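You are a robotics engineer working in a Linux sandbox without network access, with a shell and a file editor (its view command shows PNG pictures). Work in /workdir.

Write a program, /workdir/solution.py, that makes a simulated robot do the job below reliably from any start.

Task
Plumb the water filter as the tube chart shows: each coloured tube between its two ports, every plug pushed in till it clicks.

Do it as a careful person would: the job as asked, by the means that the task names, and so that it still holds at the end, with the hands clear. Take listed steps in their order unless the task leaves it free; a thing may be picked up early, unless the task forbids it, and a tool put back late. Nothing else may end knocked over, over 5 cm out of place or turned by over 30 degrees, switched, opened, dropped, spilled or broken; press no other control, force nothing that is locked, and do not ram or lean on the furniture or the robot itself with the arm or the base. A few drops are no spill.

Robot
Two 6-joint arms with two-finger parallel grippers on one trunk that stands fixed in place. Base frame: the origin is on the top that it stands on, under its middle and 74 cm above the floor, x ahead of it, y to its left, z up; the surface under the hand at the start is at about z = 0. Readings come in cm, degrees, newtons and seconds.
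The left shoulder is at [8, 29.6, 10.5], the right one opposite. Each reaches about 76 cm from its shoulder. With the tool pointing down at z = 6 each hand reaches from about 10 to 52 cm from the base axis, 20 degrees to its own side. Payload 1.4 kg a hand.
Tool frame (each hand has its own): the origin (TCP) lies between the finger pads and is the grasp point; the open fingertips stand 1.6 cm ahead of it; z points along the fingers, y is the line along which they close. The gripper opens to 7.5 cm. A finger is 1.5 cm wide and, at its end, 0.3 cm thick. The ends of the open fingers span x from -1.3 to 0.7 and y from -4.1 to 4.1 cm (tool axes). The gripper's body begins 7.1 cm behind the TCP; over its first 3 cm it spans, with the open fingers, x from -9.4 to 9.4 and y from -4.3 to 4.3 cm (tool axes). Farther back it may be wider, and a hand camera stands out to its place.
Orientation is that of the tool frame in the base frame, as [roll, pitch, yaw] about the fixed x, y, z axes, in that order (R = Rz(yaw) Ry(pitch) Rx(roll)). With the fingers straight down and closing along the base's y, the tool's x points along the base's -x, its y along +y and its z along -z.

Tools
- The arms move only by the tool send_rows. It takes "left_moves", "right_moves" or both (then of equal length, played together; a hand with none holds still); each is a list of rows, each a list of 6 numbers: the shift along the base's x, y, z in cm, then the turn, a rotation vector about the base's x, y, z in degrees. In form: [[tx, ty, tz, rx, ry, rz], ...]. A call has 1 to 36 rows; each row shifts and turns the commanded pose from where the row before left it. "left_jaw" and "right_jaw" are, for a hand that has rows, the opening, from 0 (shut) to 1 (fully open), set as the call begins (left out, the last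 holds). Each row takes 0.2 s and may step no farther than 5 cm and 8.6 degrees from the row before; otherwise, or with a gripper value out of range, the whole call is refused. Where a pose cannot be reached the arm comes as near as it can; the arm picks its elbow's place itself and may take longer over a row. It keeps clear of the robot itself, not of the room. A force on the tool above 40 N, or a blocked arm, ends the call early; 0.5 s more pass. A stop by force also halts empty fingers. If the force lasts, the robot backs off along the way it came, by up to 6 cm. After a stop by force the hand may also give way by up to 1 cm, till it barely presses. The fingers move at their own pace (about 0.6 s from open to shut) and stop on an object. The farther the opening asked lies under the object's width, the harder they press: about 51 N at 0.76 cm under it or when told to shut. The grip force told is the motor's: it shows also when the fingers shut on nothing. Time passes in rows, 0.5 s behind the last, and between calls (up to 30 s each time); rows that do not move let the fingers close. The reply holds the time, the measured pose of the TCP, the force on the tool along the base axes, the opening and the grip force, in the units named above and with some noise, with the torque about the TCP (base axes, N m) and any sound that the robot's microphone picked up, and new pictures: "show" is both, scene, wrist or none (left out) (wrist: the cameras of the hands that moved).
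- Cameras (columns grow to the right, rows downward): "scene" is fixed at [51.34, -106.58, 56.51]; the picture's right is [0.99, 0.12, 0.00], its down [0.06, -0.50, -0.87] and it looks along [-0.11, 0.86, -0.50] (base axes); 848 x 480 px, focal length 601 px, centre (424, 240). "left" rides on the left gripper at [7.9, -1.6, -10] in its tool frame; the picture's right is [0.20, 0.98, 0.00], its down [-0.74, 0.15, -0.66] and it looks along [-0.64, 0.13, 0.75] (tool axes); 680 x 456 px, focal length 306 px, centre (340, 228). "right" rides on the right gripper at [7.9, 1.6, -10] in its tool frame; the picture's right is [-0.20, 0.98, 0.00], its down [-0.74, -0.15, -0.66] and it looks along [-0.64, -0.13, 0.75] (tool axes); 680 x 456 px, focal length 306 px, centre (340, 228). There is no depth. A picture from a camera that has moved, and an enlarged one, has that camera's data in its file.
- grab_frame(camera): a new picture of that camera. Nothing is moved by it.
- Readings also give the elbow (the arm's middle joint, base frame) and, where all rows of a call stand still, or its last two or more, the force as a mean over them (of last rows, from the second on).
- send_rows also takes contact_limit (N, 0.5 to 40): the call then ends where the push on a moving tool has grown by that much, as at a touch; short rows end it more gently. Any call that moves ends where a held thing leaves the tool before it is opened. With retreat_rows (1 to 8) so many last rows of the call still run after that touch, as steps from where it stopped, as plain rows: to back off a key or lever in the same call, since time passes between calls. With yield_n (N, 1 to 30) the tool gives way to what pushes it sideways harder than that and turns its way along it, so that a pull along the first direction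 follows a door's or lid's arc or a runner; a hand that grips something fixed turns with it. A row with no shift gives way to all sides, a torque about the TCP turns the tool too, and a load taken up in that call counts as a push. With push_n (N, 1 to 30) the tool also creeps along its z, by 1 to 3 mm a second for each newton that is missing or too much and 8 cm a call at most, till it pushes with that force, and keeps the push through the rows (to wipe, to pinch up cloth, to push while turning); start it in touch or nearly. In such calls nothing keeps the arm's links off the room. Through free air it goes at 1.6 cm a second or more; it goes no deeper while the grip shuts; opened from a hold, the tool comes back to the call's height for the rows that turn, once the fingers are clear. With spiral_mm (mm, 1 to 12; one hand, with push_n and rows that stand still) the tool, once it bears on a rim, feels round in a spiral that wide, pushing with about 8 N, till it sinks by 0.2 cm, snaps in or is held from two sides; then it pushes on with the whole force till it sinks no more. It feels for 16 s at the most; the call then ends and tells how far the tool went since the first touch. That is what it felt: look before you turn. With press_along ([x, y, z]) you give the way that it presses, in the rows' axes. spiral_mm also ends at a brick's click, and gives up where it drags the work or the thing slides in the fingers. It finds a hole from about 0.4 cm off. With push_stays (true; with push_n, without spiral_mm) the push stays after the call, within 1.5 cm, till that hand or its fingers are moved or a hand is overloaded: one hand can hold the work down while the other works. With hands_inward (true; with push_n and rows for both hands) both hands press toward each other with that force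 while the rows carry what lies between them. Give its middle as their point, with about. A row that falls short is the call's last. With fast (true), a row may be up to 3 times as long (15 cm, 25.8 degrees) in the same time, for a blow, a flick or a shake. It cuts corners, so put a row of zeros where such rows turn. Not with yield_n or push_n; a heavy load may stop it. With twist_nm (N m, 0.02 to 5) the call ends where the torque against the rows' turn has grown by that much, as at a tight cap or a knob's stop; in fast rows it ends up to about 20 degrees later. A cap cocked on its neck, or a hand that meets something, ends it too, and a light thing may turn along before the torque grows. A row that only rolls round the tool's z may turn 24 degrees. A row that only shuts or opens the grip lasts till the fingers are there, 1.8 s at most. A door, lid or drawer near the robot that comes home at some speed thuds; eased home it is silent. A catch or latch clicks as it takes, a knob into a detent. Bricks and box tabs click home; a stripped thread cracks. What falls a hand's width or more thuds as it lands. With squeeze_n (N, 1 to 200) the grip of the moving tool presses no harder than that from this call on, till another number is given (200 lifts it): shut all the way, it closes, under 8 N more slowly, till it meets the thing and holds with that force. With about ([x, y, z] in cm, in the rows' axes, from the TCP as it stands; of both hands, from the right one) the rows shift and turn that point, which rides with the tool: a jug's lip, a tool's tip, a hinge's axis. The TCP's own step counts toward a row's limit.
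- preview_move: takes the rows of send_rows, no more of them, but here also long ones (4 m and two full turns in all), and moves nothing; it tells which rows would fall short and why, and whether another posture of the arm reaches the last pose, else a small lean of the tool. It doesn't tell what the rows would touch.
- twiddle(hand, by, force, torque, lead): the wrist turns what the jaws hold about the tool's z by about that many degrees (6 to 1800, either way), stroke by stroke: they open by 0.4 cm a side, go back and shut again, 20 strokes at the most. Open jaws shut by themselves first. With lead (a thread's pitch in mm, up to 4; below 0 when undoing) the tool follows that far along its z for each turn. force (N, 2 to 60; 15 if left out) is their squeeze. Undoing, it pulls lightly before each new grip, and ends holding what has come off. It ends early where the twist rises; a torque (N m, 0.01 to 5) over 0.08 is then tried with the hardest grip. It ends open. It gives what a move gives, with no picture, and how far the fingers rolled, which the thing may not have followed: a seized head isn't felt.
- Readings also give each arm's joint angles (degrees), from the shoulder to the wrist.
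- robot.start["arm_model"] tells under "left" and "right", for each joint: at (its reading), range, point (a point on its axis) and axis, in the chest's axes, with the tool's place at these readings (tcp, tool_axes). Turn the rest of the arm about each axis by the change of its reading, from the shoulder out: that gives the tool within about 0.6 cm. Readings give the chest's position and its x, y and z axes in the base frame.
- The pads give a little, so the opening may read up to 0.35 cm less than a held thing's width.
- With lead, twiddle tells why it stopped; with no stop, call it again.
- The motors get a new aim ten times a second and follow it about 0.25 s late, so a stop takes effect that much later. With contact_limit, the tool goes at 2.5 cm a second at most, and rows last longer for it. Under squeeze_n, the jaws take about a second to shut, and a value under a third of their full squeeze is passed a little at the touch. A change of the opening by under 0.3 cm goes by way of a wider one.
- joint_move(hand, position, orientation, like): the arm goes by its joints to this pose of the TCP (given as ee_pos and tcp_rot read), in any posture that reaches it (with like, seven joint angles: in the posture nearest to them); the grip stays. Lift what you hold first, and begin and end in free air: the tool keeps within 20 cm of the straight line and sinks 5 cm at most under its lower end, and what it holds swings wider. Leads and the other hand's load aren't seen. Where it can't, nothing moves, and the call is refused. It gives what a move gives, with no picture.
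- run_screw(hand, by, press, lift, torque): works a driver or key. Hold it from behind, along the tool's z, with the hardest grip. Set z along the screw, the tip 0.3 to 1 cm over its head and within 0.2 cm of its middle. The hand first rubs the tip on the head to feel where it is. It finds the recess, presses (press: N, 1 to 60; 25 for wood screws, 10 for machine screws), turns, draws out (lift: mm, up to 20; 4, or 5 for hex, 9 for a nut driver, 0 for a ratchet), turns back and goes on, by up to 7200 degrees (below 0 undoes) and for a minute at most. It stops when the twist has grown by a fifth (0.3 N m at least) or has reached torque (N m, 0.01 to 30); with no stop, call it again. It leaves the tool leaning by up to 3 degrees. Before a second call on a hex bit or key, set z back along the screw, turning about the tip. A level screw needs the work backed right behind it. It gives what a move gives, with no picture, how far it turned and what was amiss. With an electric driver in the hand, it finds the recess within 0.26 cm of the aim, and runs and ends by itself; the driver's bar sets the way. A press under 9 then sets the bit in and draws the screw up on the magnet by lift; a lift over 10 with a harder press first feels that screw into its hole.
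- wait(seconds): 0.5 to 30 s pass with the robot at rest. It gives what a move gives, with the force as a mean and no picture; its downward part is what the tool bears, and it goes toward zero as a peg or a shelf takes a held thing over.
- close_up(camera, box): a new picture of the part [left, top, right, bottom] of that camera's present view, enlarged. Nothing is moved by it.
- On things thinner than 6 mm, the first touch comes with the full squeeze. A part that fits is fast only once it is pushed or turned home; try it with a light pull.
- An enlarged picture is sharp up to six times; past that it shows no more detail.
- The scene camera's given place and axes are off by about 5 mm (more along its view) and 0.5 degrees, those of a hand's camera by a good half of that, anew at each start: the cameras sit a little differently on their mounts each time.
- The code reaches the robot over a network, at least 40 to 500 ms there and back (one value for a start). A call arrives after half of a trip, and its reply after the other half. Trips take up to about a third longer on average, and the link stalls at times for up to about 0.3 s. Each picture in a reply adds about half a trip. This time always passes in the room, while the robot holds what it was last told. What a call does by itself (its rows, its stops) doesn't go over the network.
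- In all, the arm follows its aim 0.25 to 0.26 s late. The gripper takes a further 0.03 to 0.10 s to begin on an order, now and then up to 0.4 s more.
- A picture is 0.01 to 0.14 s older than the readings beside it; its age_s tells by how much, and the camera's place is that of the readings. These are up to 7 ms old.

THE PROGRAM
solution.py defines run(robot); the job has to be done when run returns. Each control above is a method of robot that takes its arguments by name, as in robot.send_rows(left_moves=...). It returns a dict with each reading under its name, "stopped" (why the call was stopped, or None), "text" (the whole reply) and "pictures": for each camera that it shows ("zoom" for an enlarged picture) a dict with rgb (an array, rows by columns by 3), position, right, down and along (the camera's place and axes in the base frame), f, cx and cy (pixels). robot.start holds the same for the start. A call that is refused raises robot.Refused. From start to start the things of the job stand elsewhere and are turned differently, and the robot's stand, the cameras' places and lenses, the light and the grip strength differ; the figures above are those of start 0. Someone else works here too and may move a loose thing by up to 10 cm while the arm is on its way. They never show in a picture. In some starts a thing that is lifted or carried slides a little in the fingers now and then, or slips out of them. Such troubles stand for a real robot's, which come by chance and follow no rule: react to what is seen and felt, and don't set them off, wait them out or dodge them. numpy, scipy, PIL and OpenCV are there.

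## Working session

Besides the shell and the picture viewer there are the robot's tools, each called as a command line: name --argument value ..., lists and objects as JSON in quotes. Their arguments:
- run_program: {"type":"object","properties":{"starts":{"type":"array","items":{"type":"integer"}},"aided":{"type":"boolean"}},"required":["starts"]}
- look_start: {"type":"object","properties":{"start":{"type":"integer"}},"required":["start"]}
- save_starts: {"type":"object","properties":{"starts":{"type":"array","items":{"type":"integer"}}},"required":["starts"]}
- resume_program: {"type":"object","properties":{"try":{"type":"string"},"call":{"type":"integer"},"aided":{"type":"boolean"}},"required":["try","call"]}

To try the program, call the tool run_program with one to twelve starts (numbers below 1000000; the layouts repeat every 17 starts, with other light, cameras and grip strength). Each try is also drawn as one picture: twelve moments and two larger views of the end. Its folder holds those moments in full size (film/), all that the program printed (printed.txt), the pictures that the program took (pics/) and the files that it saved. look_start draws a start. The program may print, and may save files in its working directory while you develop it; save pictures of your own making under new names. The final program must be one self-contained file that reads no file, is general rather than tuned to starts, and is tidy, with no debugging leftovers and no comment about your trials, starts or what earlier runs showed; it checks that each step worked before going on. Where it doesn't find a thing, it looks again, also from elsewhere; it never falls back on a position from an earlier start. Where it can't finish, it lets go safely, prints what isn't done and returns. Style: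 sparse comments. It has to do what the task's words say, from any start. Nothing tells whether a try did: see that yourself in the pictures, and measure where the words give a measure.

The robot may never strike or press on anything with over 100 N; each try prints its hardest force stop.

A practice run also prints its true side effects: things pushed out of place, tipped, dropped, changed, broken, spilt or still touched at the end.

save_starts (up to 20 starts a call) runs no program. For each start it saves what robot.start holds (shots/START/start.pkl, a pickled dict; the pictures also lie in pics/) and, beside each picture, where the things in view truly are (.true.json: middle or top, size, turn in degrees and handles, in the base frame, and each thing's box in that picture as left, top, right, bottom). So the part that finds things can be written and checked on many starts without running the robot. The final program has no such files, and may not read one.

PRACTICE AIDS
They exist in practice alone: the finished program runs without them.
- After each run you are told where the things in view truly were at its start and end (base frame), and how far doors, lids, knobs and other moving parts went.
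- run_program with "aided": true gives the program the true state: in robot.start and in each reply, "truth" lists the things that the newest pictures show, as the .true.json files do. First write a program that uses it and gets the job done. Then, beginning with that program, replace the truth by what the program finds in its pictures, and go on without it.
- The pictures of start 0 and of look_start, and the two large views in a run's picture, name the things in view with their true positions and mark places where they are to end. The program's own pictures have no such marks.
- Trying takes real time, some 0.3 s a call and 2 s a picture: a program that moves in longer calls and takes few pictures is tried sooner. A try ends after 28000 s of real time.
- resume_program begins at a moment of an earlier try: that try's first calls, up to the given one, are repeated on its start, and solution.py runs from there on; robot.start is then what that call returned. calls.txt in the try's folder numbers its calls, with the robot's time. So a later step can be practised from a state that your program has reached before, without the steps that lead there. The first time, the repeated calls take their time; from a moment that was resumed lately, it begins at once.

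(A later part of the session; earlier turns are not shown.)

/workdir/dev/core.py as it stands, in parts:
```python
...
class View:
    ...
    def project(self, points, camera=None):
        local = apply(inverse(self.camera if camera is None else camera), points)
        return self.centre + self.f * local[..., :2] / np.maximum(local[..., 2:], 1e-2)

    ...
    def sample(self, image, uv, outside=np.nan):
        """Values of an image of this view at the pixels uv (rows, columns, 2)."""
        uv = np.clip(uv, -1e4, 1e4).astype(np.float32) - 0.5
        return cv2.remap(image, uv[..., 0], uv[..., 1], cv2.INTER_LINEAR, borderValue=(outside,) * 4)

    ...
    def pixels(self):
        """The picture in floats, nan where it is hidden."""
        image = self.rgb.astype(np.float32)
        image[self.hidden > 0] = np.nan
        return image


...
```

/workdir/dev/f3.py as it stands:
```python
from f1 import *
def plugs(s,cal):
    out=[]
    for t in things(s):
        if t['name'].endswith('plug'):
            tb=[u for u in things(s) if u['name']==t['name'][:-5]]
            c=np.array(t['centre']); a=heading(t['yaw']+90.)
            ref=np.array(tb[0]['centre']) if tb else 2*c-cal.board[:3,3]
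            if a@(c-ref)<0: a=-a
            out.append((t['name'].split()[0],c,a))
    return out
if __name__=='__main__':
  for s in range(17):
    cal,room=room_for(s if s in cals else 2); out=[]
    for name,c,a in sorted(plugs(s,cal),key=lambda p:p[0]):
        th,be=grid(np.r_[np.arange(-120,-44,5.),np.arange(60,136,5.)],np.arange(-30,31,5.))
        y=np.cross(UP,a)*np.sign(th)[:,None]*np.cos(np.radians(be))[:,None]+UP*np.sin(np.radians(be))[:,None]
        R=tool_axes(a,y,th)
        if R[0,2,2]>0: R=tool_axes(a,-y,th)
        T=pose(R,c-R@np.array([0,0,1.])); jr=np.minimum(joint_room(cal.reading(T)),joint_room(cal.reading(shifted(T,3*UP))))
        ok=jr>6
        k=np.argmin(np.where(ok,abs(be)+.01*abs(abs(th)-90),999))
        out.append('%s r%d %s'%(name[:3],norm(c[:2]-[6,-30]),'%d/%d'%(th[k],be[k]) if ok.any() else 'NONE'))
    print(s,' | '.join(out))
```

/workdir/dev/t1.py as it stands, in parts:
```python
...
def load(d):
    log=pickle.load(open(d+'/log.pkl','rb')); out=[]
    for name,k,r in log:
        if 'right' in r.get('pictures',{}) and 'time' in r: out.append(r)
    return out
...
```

View /workdir/pics/a.png

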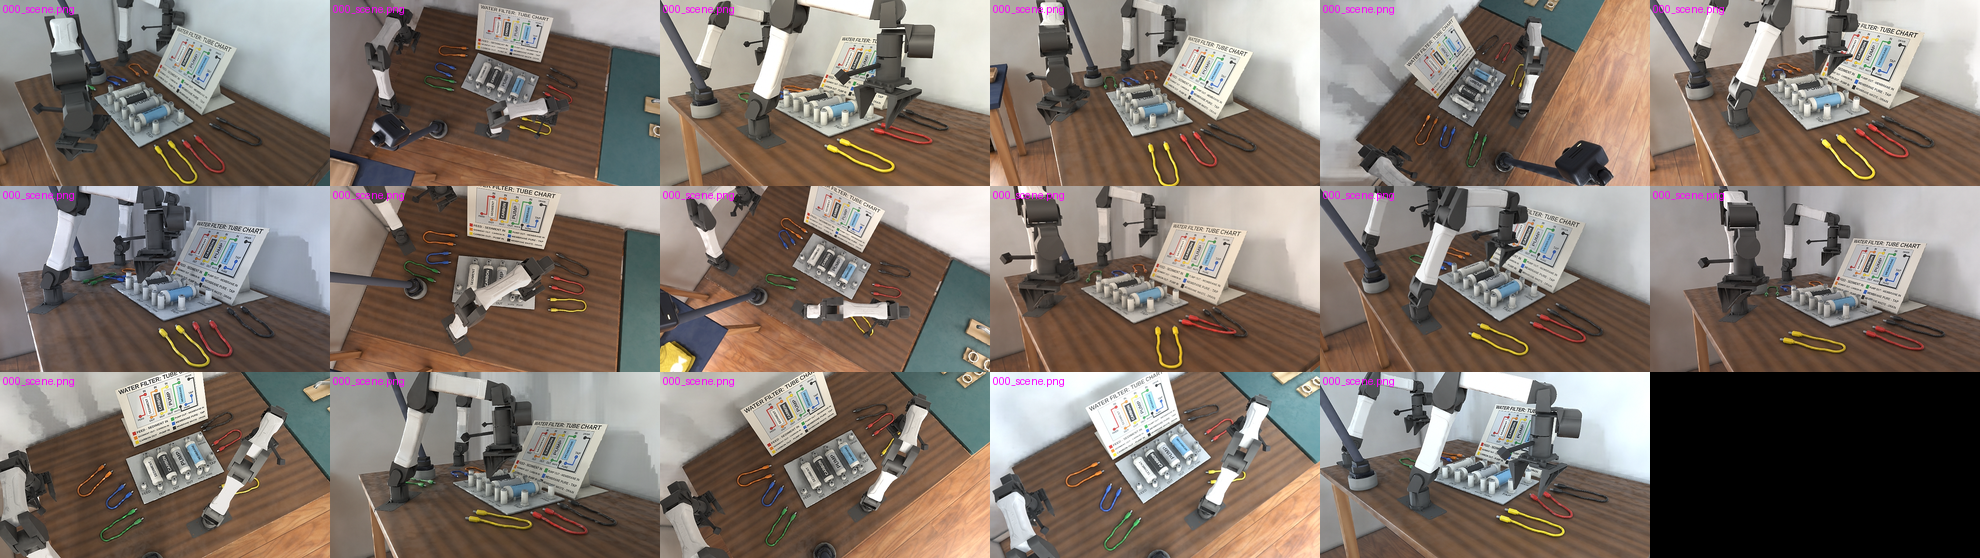

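```bash
cd /workdir/dev; cat > c2.py <<'EOF'
from t1 import *
from f3 import plugs
VS,TR=pickle.load(open('views.pkl','rb'))
ims=[]
for s in map(int,sys.argv[1:]):
    cal,vs,dl=VS[s]; st=.15
    x,y=np.meshgrid(np.arange(75,-5,-st),np.arange(25,-75,-st),indexing='ij'); P=np.stack([x,y,0*x+.75],-1)
    A=np.array([v.sample(v.pixels(),v.project(P)) for v in vs]); im=np.nan_to_num(np.nanmean(A,0)).astype(np.uint8)[...,::-1].copy()
    for n,c,a in plugs(s,cal):
        p=lambda X:(int((25-X[1])/st),int((75-X[0])/st)); cv2.circle(im,p(c),2,(255,255,255),-1); cv2.line(im,p(c),p(c+4*a),(255,0,255),1)
    ims.append(im)
cv2.imwrite('../pics/a.png',np.hstack(ims))
EOF
python3 c2.py 1 12 0 2>&1 | grep -v -i -E "warn|nanmean"
```

```text
(no output)
```

View /workdir/pics/a.png

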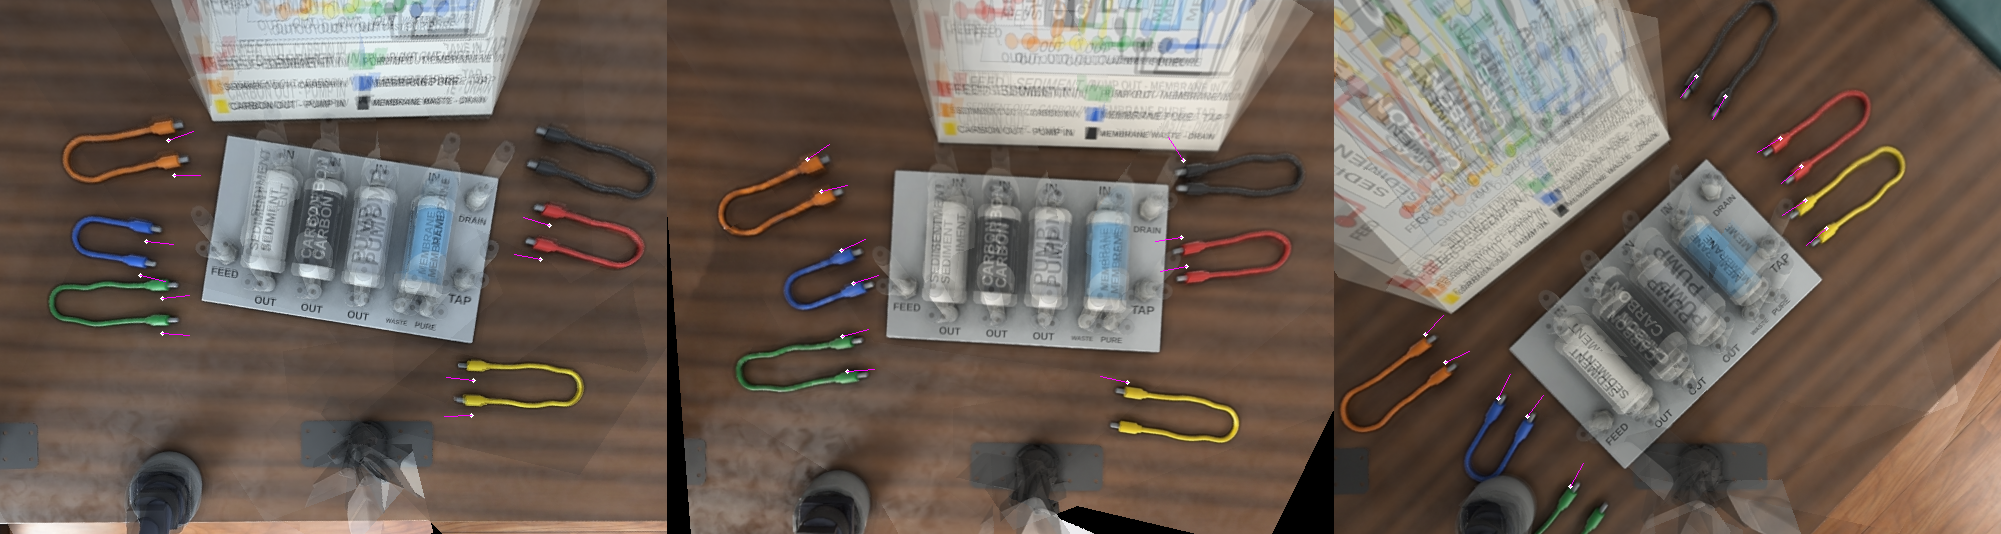

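```bash
cd /workdir; ls parts dev runs; cat parts/p1_geometry.py
```

```text
dev:
__pycache__
build.py
c1.py
c2.py
cal12.pkl
cals.pkl
core.py
e1.py
f1.py
f2.py
f3.py
grip.pkl
kin.py
m1.py
m2.py
m3.py
m4.py
m5.py
mont.py
s1.py
t1.py
t2.py
t3.py
t4.py
t5.py
truth.py
views.pkl
vis0.py
xl.py

parts:
p1_geometry.py
p2_calibration.py
p3_room.py
p4_arm.py
p6_plan.py

runs:
002_start12
003_start12
004_start16
005_start16
006_start12
007_start0
007_start1
007_start9
008_start10
008_start11
008_start12
008_start13
008_start2
008_start3
008_start5
008_start6
009_start2
010_start2
011_start2
012_start2
013_start2
014_start2
015_start2
016_start2
017_start2
"""Plumbs the water filter as its tube chart shows.

The right arm calibrates itself on the filter's ports. For each tube it then picks one plug
at a slant (turning the tube on the table first if need be), pushes it into its port, and
takes the other plug, which hangs beside it, to the second port. Units: cm, degrees, newtons.
"""
import cv2
import numpy as np
from scipy import ndimage
from scipy.optimize import least_squares
from scipy.spatial.transform import Rotation

UP = np.array([0., 0., 1.])

# The arms
SHOULDER = {'left': np.array([6., 30., 10.5]), 'right': np.array([6., -30., 10.5])}
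UPPER, FORE, FORE_ANGLE = 26.4, np.hypot(24.5, 6.0), np.degrees(np.arctan2(6.0, 24.5))
WRIST, TOOL_X, TOOL_Z = 7.4, 4.4, 16.63
Q_LOW = np.array([-140., -70, 24, -88, 2, -118])
Q_HIGH = np.array([140., 118, 175, 88, 178, 118])
STIFFNESS = np.array([80., 80, 80, 10, 10, 10])  # N m per radian
JAW = 7.5
PARKED = np.array([-5., -22, 88, 85, 90, 0])

# The filter, in its own frame: origin under its middle, x away from the labels' reader
PORT_TOP = 6.1
PORTS = {
    'FEED': (-5.02, 17.73), 'SEDIMENT OUT': (-8.5, 11.16), 'CARBON OUT': (-8.5, 4.16),
    'PUMP OUT': (-8.5, -2.84), 'WASTE': (-8.5, -8.93), 'PURE': (-8.5, -12.73),
    'TAP': (-3.5, -17.43), 'DRAIN': (8.5, -17.43), 'MEMBRANE IN': (8.5, -10.83),
    'PUMP IN': (8.5, -2.84), 'CARBON IN': (8.5, 4.16), 'SEDIMENT IN': (8.5, 11.16)}
PORT_NAMES = list(PORTS)
PORT_XYZ = np.array([(*PORTS[name], PORT_TOP) for name in PORT_NAMES])
BOARD_HALF = np.array([12.5, 20.5, 0.5])
CARTRIDGES = (11.16, 4.16, -2.84, -10.83)

# A plug is given by the middle of its body and its axis toward the stem
PLUG_RADIUS, PLUG_FRONT, PLUG_TIP, PLUG_REAR = 0.75, 1.15, 2.65, -1.95
TUBE_RADIUS, U_WIDTH = 0.32, 5.2

# The chart, in its own frame: origin under the middle of its lower edge
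CHART_HALF, CHART_HEIGHT, CHART_LEAN = 21.2, 30.2, 29.0


def unit(v):
    v = np.asarray(v, float)
    return v / np.maximum(np.linalg.norm(v, axis=-1, keepdims=True), 1e-12)


def norm(v):
    return np.linalg.norm(v, axis=-1)


def heading(degrees):
    a = np.radians(degrees)
    return np.stack([np.cos(a), np.sin(a), np.zeros_like(a)], -1)


def azimuth(v):
    return np.degrees(np.arctan2(v[..., 1], v[..., 0]))


def angle(a, b):
    return np.degrees(np.arccos(np.clip((unit(a) * unit(b)).sum(-1), -1, 1)))


def wrap(degrees):
    return (degrees + 180) % 360 - 180


def turn(v):
    """Rotation matrices for rotation vectors."""
    v = np.asarray(v, float)
    return Rotation.from_rotvec(np.radians(v.reshape(-1, 3))).as_matrix().reshape(v.shape + (3,))


def turn_vector(R):
    return np.degrees(Rotation.from_matrix(R).as_rotvec())


def turn_onto(a, b):
    return turn(unit(np.cross(a, b)) * angle(a, b)[..., None])


def pose(R, p):
    R, p = np.asarray(R, float), np.asarray(p, float)
    T = np.zeros(np.broadcast_shapes(R.shape[:-2], p.shape[:-1]) + (4, 4))
    T[..., :3, :3], T[..., :3, 3], T[..., 3, 3] = R, p, 1
    return T


def nudge(v):
    return pose(turn(v[3:]), v[:3])


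def flat_pose(x, y, yaw):
    return pose(turn([0, 0, yaw]), [x, y, 0])


def shifted(T, d):
    return pose(T[..., :3, :3], T[..., :3, 3] + d)


def inverse(T):
    R = np.swapaxes(T[..., :3, :3], -1, -2)
    return pose(R, -(R @ T[..., :3, 3:])[..., 0])


def apply(T, points):
    """Points (k, 3) or one point, moved by one pose or by each of many."""
    points = np.asarray(points, float)
    moved = points @ np.swapaxes(T[..., :3, :3], -1, -2)
    return moved + (T[..., None, :3, 3] if T.ndim > 2 and points.ndim > 1 else T[..., :3, 3])


def grid(*axes):
    return [g.ravel() for g in np.meshgrid(*axes, indexing='ij')]


def links(hand, q):
    """Shoulder, elbow, forearm root, wrist and wrist centre, and the tool's pose."""
    q = np.radians(np.asarray(q, float))
    out = heading(np.degrees(q[..., 0]))
    side = np.cross(UP, out)

    def ray(a):
        return np.sin(a)[..., None] * out + np.cos(a)[..., None] * UP

    bend, pitch = q[..., 1] + q[..., 2], q[..., 1] + q[..., 2] + q[..., 3]
    shoulder = SHOULDER[hand] + 2 * out
    elbow = shoulder + UPPER * ray(q[..., 1])
    root = elbow + 6 * ray(bend - np.pi / 2)
    wrist = root + 24.5 * ray(bend)
    centre = wrist + WRIST * ray(pitch)
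    s, c = np.sin(q[..., 4:5]), np.cos(q[..., 4:5])
    z = s * ray(pitch) + c * side
    x = np.cos(q[..., 5:6]) * ray(pitch + np.pi / 2) + np.sin(q[..., 5:6]) * (s * side - c * ray(pitch))
    T = pose(np.stack([x, np.cross(z, x), z], -1), centre + TOOL_X * x + TOOL_Z * z)
    return (shoulder, elbow, root, wrist, centre, ray(pitch - np.pi / 2)), T


def forward(hand, q):
    return links(hand, q)[1]


def joints(hand, T):
    """Joint angles (elbow up, signs as on the right arm) for tool poses; nan where out of reach."""
    x, z = T[..., :3, 0], T[..., :3, 2]
    w = T[..., :3, 3] - TOOL_X * x - TOOL_Z * z - SHOULDER[hand]
    q1 = np.arctan2(w[..., 1], w[..., 0])
    c, s = np.cos(q1), np.sin(q1)
    z_out, z_side = c * z[..., 0] + s * z[..., 1], c * z[..., 1] - s * z[..., 0]
    x_out, x_side = c * x[..., 0] + s * x[..., 1], c * x[..., 1] - s * x[..., 0]
    pitch = np.arctan2(z_out, z[..., 2]) % (2 * np.pi)
    lean = np.arcsin(np.clip(z_side, -1, 1))
    along = np.sin(pitch) * x_out + np.cos(pitch) * x[..., 2]
    roll = np.arctan2(x_side * np.cos(lean) - along * np.sin(lean),
                      np.cos(pitch) * x_out - np.sin(pitch) * x[..., 2])
    r = np.hypot(w[..., 0], w[..., 1]) - 2 - WRIST * np.sin(pitch)
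    h = w[..., 2] - WRIST * np.cos(pitch)
    with np.errstate(invalid='ignore'):
        bend = np.arccos((r * r + h * h - UPPER ** 2 - FORE ** 2) / (2 * UPPER * FORE))
    q2 = np.arctan2(r, h) - np.arctan2(FORE * np.sin(bend), UPPER + FORE * np.cos(bend))
    q3 = bend + np.radians(FORE_ANGLE)
    return np.degrees(np.stack([q1, q2, q3, pitch - q2 - q3, np.pi / 2 - lean, roll], -1))


def joint_room(q):
    return np.nan_to_num(np.minimum(q - Q_LOW, Q_HIGH - q), nan=-99).min(-1)


def tool_axes(axis, closing, theta):
    """The tool's axes when a plug along `axis` lies theta degrees from its z toward its x."""
    y = unit(closing - (closing * axis).sum(-1, keepdims=True) * axis)
    t = np.radians(theta)[..., None]
    z = np.cos(t) * axis - np.sin(t) * np.cross(y, axis)
    return np.stack([np.cross(y, z), np.broadcast_to(y, z.shape), z], -1)
```

```bash
cd /workdir; cat parts/p2_calibration.py parts/p3_room.py
```

```text
class View:
    """A picture, with the pose of its camera."""

    def __init__(self, picture, camera, q=None, gap=None):
        self.rgb = picture['rgb']
        self.f, self.centre = picture['f'], np.array([picture['cx'], picture['cy']])
        self.size = np.array(self.rgb.shape[1::-1])
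        self.camera, self.q, self.gap = camera, q, gap
        self.hidden = np.zeros(self.rgb.shape[:2], np.uint8)

    def project(self, points, camera=None):
        local = apply(inverse(self.camera if camera is None else camera), points)
        return self.centre + self.f * local[..., :2] / np.maximum(local[..., 2:], 1e-2)

    def ray(self, uv):
        d = (np.asarray(uv, float) - self.centre) / self.f
        return unit(np.concatenate([d, np.ones_like(d[..., :1])], -1) @ self.camera[:3, :3].T)

    def sample(self, image, uv, outside=np.nan):
        """Values of an image of this view at the pixels uv (rows, columns, 2)."""
        uv = np.clip(uv, -1e4, 1e4).astype(np.float32) - 0.5
        return cv2.remap(image, uv[..., 0], uv[..., 1], cv2.INTER_LINEAR, borderValue=(outside,) * 4)

    def sees(self, points):
        uv = np.floor(np.clip(self.project(points), -1e4, 1e4)).astype(int)
        inside = ((uv >= 1) & (uv < self.size - 1)).all(-1)
        uv = np.clip(uv, 0, self.size - 1)
        return inside & (self.hidden[uv[..., 1], uv[..., 0]] == 0)

    def hide(self, points, pad=0):
        """Marks the convex hull of these points as out of sight."""
        local = apply(inverse(self.camera), points)
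        if (local[:, 2] > 1).sum() > 2:
            hull = cv2.convexHull(np.clip(self.project(points[local[:, 2] > 1]), -2e4, 2e4).astype(np.int32))
            cv2.fillConvexPoly(self.hidden, hull, 1)
            if pad >= 1:
                cv2.polylines(self.hidden, [hull], True, 1, int(2 * pad))

    def pixels(self):
        """The picture in floats, nan where it is hidden."""
        image = self.rgb.astype(np.float32)
        image[self.hidden > 0] = np.nan
        return image


def disc(inner, outer, step):
    n = int(1 / step) + 1
    r = np.hypot(*np.mgrid[-n:n + 1, -n:n + 1]) * step
    k = np.clip((outer - r) / step + 0.5, 0, 1) * (np.clip((r - inner) / step + 0.5, 0, 1) if inner else 1)
    return (k / k.sum()).astype(np.float32)


def port_likeness(grey, step):
    """How much each place of a top view looks like a dark hole in an even collar; and the contrast."""
    known, grey = np.isfinite(grey).astype(np.float32), np.nan_to_num(grey)

    def stats(kernel):
        mean = cv2.filter2D(grey, -1, kernel)
        return mean, np.sqrt(np.maximum(cv2.filter2D(grey * grey, -1, kernel) - mean ** 2, 0))

    collar, collar_spread = stats(disc(0.42, 0.8, step))
    contrast = collar - cv2.filter2D(grey, -1, disc(0, 0.3, step))
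    score = contrast / (collar_spread + 0.5 * stats(disc(0, 0.22, step))[1] + 0.06 * collar + 1)
    return score * (cv2.filter2D(known, -1, disc(0, 0.8, step)) > 0.999), contrast


def port_candidates(view, frame, half):
    step = 0.08
    x, y = np.meshgrid(np.arange(-half[0], half[0], step), np.arange(-half[1], half[1], step), indexing='ij')
    points = apply(frame, np.stack([x, y, np.full_like(x, PORT_TOP)], -1))
    score = port_likeness(view.sample(view.pixels().mean(2), view.project(points)), step)[0]
    peaks = np.argwhere((score == cv2.dilate(score, np.ones((13, 13)))) & (score > 1.0))
    peaks = peaks[np.argsort(-score[tuple(peaks.T)])[:24]]
    return points[tuple(peaks.T)], score[tuple(peaks.T)]


def locate_ports(view, ports, reach):
    """Indices and pixels of the ports that are seen within `reach` of where they should be."""
    step, grey = 0.025, view.pixels().mean(2)
    m = int(reach / step)
    n = m + 42
    x, y = np.mgrid[-n:n + 1, -n:n + 1] * step
    found, pixels = [], []
    for i in np.flatnonzero(view.sees(ports)):
        if angle(view.camera[:3, 3] - ports[i], UP) > 62:
            continue
        patch = view.sample(grey, view.project(ports[i] + np.stack([x, y, 0 * x], -1)))
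        score, contrast = (a[n - m:n + m + 1, n - m:n + m + 1] for a in port_likeness(patch, step))
        if score.max() < 1.2:
            continue
        a, b = np.unravel_index((contrast * (score > 0.6 * score.max())).argmax(), score.shape)
        if 0 < a < 2 * m and 0 < b < 2 * m:
            offset = [peak_offset(contrast[a - 1:a + 2, b]) + a - m, peak_offset(contrast[a, b - 1:b + 2]) + b - m, 0]
            found.append(i)
            pixels.append(view.project(ports[i] + step * np.array(offset)))
    return np.array(found, int), np.array(pixels).reshape(-1, 2)


def peak_offset(three):
    a, b, c = three
    return np.clip(0.5 * (a - c) / np.minimum(a - 2 * b + c, -1e-9), -1, 1)


def resect(view, points, pixels, shift, tilt):
    """The camera pose that shows points at pixels, near the view's own; and each point's error."""
    weight = 0.2 / np.repeat([shift, tilt], 3)

    def errors(v):
        return np.r_[(view.project(points, view.camera @ nudge(v)) - pixels).ravel() * 306 / view.f, v * weight]

    fit = least_squares(errors, np.zeros(6), loss='soft_l1', f_scale=0.5)
    return view.camera @ nudge(fit.x), norm(fit.fun[:-6].reshape(-1, 2))


def find_board(view, near=None):
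    """The filter's pose as this view shows it, with the ports seen and their pixels; or None."""
    frame, half = (flat_pose(38, -22, 0), (34, 40)) if near is None else (near, (24, 32))
    points, score = port_candidates(view, frame, half)
    if len(points) < 4:
        return None
    seen, model = points[:, 0] + 1j * points[:, 1], PORT_XYZ[:, 0] + 1j * PORT_XYZ[:, 1]
    a, b, i, j = grid(*map(np.arange, (len(seen), len(seen), 12, 12)))
    a, b, i, j = (k[(a < b) & (i != j) & (b < 12)] for k in (a, b, i, j))
    scale = (seen[a] - seen[b]) / (model[i] - model[j])
    keep = (abs(abs(scale) - 1) < 0.15) & (scale.real > 0) & (abs(model[i] - model[j]) > 6)
    scale, origin = scale[keep], (seen[a] - scale * model[i])[keep]
    miss = abs((origin[:, None] + scale[:, None] * model)[:, :, None] - seen)
    votes = (np.clip(1 - miss / 1.5, 0, 1) * np.minimum(score, 2.5)).max(2).sum(1)
    best, read = None, view.camera
    for k in np.argsort(-votes)[:40:4]:
        board = flat_pose(origin[k].real, origin[k].imag, np.degrees(np.angle(scale[k])))
        ports, matched = apply(board, PORT_XYZ), miss[k].min(1) < 1.3
        if matched.sum() < 4:
            continue
        view.camera = resect(view, ports[matched], view.project(points[miss[k].argmin(1)[matched]]), 2, 5)[0]
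        found, pixels = locate_ports(view, ports, 0.3)
        if len(found) >= 4:
            error = resect(view, ports[found], pixels, 2, 5)[1]
            good = error < 0.6
            if best is None or good.sum() > len(best[1]):
                best = board, found[good], pixels[good]
        view.camera = read
    return best


class Calibration:
    """Where one arm's tool and camera truly are for a reading, and where the filter is.

    The unknowns: the tilt and height of the arm's foot, the joints' offsets, the camera's
    mount, the joints' sag under the arm's weight, and the filter's place on the table.
    """
    SPREAD = np.r_[0.8, 0.8, 0.3, [0.8] * 3, [2.5] * 3, [0.35] * 3, [0.3] * 3, 0.06, 0.1, 0.5, 0.5, 30, 30, 30]
    USUAL = np.r_[np.zeros(15), 0.03, 0.08, 0.4, 0.4, 0, 0, 0]
    SHAKE = np.repeat([0.06, 0.15], 3)

    def __init__(self, hand, mount):
        self.hand, self.given_mount = hand, mount
        self.values, self.sightings = self.USUAL.copy(), []

    @property
    def board(self):
        return flat_pose(*self.values[19:])

    @property
    def mount(self):
        return self.given_mount @ nudge(self.values[9:15])

    def foot(self, v):
        R = turn([v[0], v[1], 0])
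        return pose(R, SHOULDER[self.hand] - R @ SHOULDER[self.hand] + v[2] * UP)

    def bias(self, q, v):
        (shoulder, elbow, _, wrist, centre, outward), T = links(self.hand, q)
        side = np.cross(UP, heading(q[..., 0]))
        hand = centre + 5 * T[..., :3, 2]

        def lever(point, pivot, axis):
            return -0.1 * (np.cross(point - pivot, UP) * axis).sum(-1)

        load = np.stack([1.7 * lever(elbow, shoulder, side) + lever(wrist, shoulder, side) + 1.2 * lever(hand, shoulder, side),
                         lever(wrist, elbow, side) + 1.2 * lever(hand, elbow, side),
                         1.2 * lever(hand, wrist, side), 1.2 * lever(hand, centre, -outward)], -1)
        none = np.zeros_like(load[..., :1])
        return v[3:9] + np.concatenate([none, load * v[15:19], none], -1)

    def tool(self, q, v=None):
        v = self.values if v is None else v
        return self.foot(v) @ forward(self.hand, q + self.bias(q, v))

    def reading(self, T):
        """The joint readings at which the tool truly has the pose T."""
        q = joints(self.hand, inverse(self.foot(self.values)) @ T)
        return q - self.bias(q, self.values)

    def note(self, view, found, pixels):
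        ports = apply(self.board, PORT_XYZ[found])
        here = view.project(ports)
        J = np.stack([(view.project(ports, view.camera @ nudge(d)) - here).ravel() for d in np.diag(self.SHAKE)], 1)
        noise = 0.15 * np.sqrt(view.f / 306)
        whiten = np.linalg.inv(np.linalg.cholesky(J @ J.T + noise ** 2 * np.eye(len(J))))
        self.sightings.append((view.q, PORT_XYZ[found], (pixels - view.centre) / view.f, whiten * view.f))

    def fit(self):
        q = np.array([s[0] for s in self.sightings])

        def errors(v):
            seen_from = inverse(self.tool(q, v) @ self.given_mount @ nudge(v[9:15])) @ flat_pose(*v[19:])
            out = [((v - self.USUAL) / self.SPREAD)[:19]]
            for T, (_, ports, slopes, whiten) in zip(seen_from, self.sightings):
                local = apply(T, ports)
                out.append(whiten @ (local[:, :2] / local[:, 2:] - slopes).ravel())
            return np.concatenate(out)

        self.values = least_squares(errors, self.values, loss='soft_l1', f_scale=3, x_scale=self.SPREAD,
                                    max_nfev=40).x


def reading_pose(reply, hand):
    return pose(Rotation.from_euler('xyz', reply[hand + '_tcp_rot'], degrees=True).as_matrix(), reply[hand + '_ee_pos'])


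def camera_pose(picture):
    axes = np.stack([picture['right'], picture['down'], picture['along']], 1)
    return pose(Rotation.from_matrix(axes).as_matrix(), picture['position'])


def finger_spheres(gap):
    """Spheres (x, y, z, radius, margin) that fill the two fingers, in the tool's axes."""
    spots = [(0.15, 1.25, 0.35), (0.35, 0.4, 0.4), (-0.8, 0.45, 0.4), (0.25, -0.7, 0.5), (-1.3, -0.7, 0.5)]
    spots += [(x, -2.0, 0.7) for x in (0.05, -1.1, -2.1)] + [(x, -3.7, 1.0) for x in (-0.2, -1.8, -3.4)]
    spots += [(x, -5.8, 1.3) for x in (-0.5, -2.5, -4.4, -6.2, -8.0)]
    return np.array([(x, side * (gap / 2 + r - 0.1), z, r, 0.4 * r - 0.14) for x, z, r in spots for side in (-1, 1)])


HAND = np.array([(x, y, -8.4, 1.6, 0.4) for x in (-0.6, -3.1, -5.5, -7.9) for y in (-3, -1, 1, 3)]
                + [(-8.8, y, -7.7, 0.7, 0.4) for y in np.linspace(-3.8, 3.8, 7)]
                + [(-8.6, y, -5.3, 0.7, 0.4) for y in np.linspace(-3, 3, 6)]
                + [(-4.4, 0, z, 3.2, 0.5) for z in (-11, -13.8, -16.6)]
                + [(x, 0.8, -12, 0.7, 0.2) for x in (0.5, 2, 3.5, 5, 6.5)] + [(8.6, 1.6, -11, 2.0, 0.3)])


def body_spheres(hand, q, tool, gap):
    """Centres, radii and margins of spheres that fill the hand and the arm."""
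    (shoulder, elbow, root, wrist, centre, outward), _ = links(hand, q)
    fixed = np.concatenate([finger_spheres(gap), HAND])
    arm = [centre - 6.4 * outward, centre - 3.2 * outward, (wrist + centre) / 2 - 4 * outward, elbow, root]
    arm += [wrist + k * (root - wrist) for k in (0, 0.2, 0.4, 0.6, 0.8)]
    arm += [elbow + k * (shoulder - elbow) for k in (0.2, 0.4)]
    return (np.concatenate([apply(tool, fixed[:, :3]), np.stack(arm, -2)], -2),
            np.r_[fixed[:, 3], [3.3] * len(arm)], np.r_[fixed[:, 4], [0.8] * len(arm)])


def segment_distance(points, a, b):
    """Distances from points (n, 3) to segments from a to b (m, 3)."""
    points, a, d = (np.asarray(v, np.float32) for v in (points, a, b - a))
    length = np.maximum((d * d).sum(1), 1e-6)
    along = points @ d.T - (a * d).sum(1)
    t = np.clip(along / length, 0, 1)
    square = (points * points).sum(1)[:, None] - 2 * points @ a.T + (a * a).sum(1) + t * (t * length - 2 * along)
    return np.sqrt(np.maximum(square, 0))


def rods(line, radius):
    """A polyline as rows of (start, end, radius)."""
    line = np.asarray(line, float)
    return np.c_[line[:-1], line[1:], np.broadcast_to(radius, len(line) - 1)]


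class Room:
    """What the right arm has to keep clear of."""

    def __init__(self, cal, parked):
        self.cal, self.chart = cal, None
        centres, radii, _ = body_spheres('left', parked, forward('left', parked), 0)
        keep = radii > 1.5
        self.robot = np.concatenate([
            np.c_[centres, centres, radii + 1][keep][12:], rods([(0, 0, 0), (0, 0, 4)], 5.5),
            rods([(0, 0, 0), (0, 0, 90)], 3.5), rods([(6, 30, 0), (6, 30, 22)], 6),
            rods([(4, -38.5, 0), (4, -21.5, 0)], 3), rods([(8, -38.5, 0), (8, -21.5, 0)], 2.4)])
        self.tubes = {}

    def filter_rods(self):
        board = self.cal.board
        parts = [rods(apply(board, [(x, y, 0), (x, y, PORT_TOP - 1.1)]), 1.15) for x, y in PORTS.values()]
        parts += [rods(apply(board, [(-4.9, y, 2.9), (4.9, y, 2.9)]), 2.5) for y in CARTRIDGES]
        return np.concatenate(parts)

    def distance(self, points, ignore=()):
        """How far each point is from the nearest thing."""
        flat = points.reshape(-1, 3)
        parts = np.concatenate([self.robot, self.filter_rods()]
                               + [v for name, v in self.tubes.items() if name not in ignore])
        out = (segment_distance(flat, parts[:, :3], parts[:, 3:6]) - parts[:, 6].astype(np.float32)).min(1)
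        local = apply(inverse(self.cal.board), flat)
        out = np.minimum(out, np.minimum(flat[:, 2], (abs(local) - BOARD_HALF).max(1)))
        if self.chart is not None:
            x, y, z = apply(inverse(self.chart), flat).T
            lean = np.radians(CHART_LEAN)
            face = z * np.sin(lean) - x * np.cos(lean)
            top = z - CHART_HEIGHT * np.cos(lean)
            out = np.minimum(out, np.maximum(np.maximum(face, top), abs(y) - CHART_HALF) - 0.5)
            out = np.minimum(out, 14 - x)
        return out.reshape(points.shape[:-1])

    def clearance(self, q, gap, ignore=(), load=None):
        """The least room, beyond the margins, around the arm in each of the postures q."""
        q = np.atleast_2d(q)
        out = np.full(len(q), -9.0)
        valid = joint_room(q) > 3
        for part in np.array_split(np.flatnonzero(valid), 1 + valid.sum() // 40) if valid.any() else ():
            tool = self.cal.tool(q[part])
            centres, radii, margins = body_spheres('right', q[part], tool, gap)
            room = self.distance(centres, ignore) - radii - margins
            shoulder, elbow = links('right', q[part])[0][:2]
            hand = centres[:, :-9]
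            upper = (elbow - shoulder)[:, None]
            t = np.clip(((hand - shoulder[:, None]) * upper).sum(-1) / UPPER ** 2, 0, 1)
            own = np.minimum(norm(hand - shoulder[:, None] - t[..., None] * upper) - 3.5,
                             np.maximum(norm(hand[..., :2] - SHOULDER['right'][:2]) - 5.5, hand[..., 2] - 14))
            out[part] = np.minimum(room.min(1), (own - radii[:-9]).min(1))
            if load is not None:
                out[part] = np.minimum(out[part], self.distance(load(tool), ignore).min(1) - 1)
        return out

    def route(self, start, goal, gap, ignore=(), load=None):
        """Postures from start to goal, joined by free straight lines in the joints; or None."""
        ends = np.array([start, goal])
        least = self.clearance(ends, gap, ignore, load) - 0.3
        if least[0] < -5:
            least[0] = -10

        def free(a, b):
            q = joint_line(a, b, 3.0)
            wanted = np.minimum(2.0, (least + 0.06 * np.maximum(abs(q[:, None] - ends).max(2) - 6, 0)).min(1))
            return all((self.clearance(q[k::4], gap, ignore, load) >= wanted[k::4]).all() for k in (2, 0, 1, 3))

        if free(start, goal):
            return [start, goal]
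        rng = np.random.default_rng(0)
        mix = rng.choice([0, 0.5, 1], (300, 1)) + rng.normal(0, 0.25, (300, 6))
        vias = start + np.clip(mix, 0, 1) * (goal - start) + rng.normal(0, 1, (300, 6)) * [12, 15, 15, 15, 15, 15]
        vias = np.clip(vias - [0, 12, 8, 0, 0, 0], Q_LOW + 5, Q_HIGH - 5)
        vias = vias[self.clearance(vias, gap, ignore, load) > 2]
        vias = vias[np.argsort(norm(vias - start) + norm(vias - goal))[:80]]
        first, last = [], []
        for via in vias:
            leaves, arrives = free(start, via), free(via, goal)
            if leaves and arrives:
                return [start, via, goal]
            for a, b in [(via, b) for b in last[:4] if leaves] + [(a, via) for a in first[:4] if arrives]:
                if free(a, b):
                    return [start, a, b, goal]
            first += [via] * leaves
            last += [via] * arrives
        return None


def joint_line(a, b, step):
    return np.linspace(a, b, 2 + int(abs(b - a).max() / step))
```

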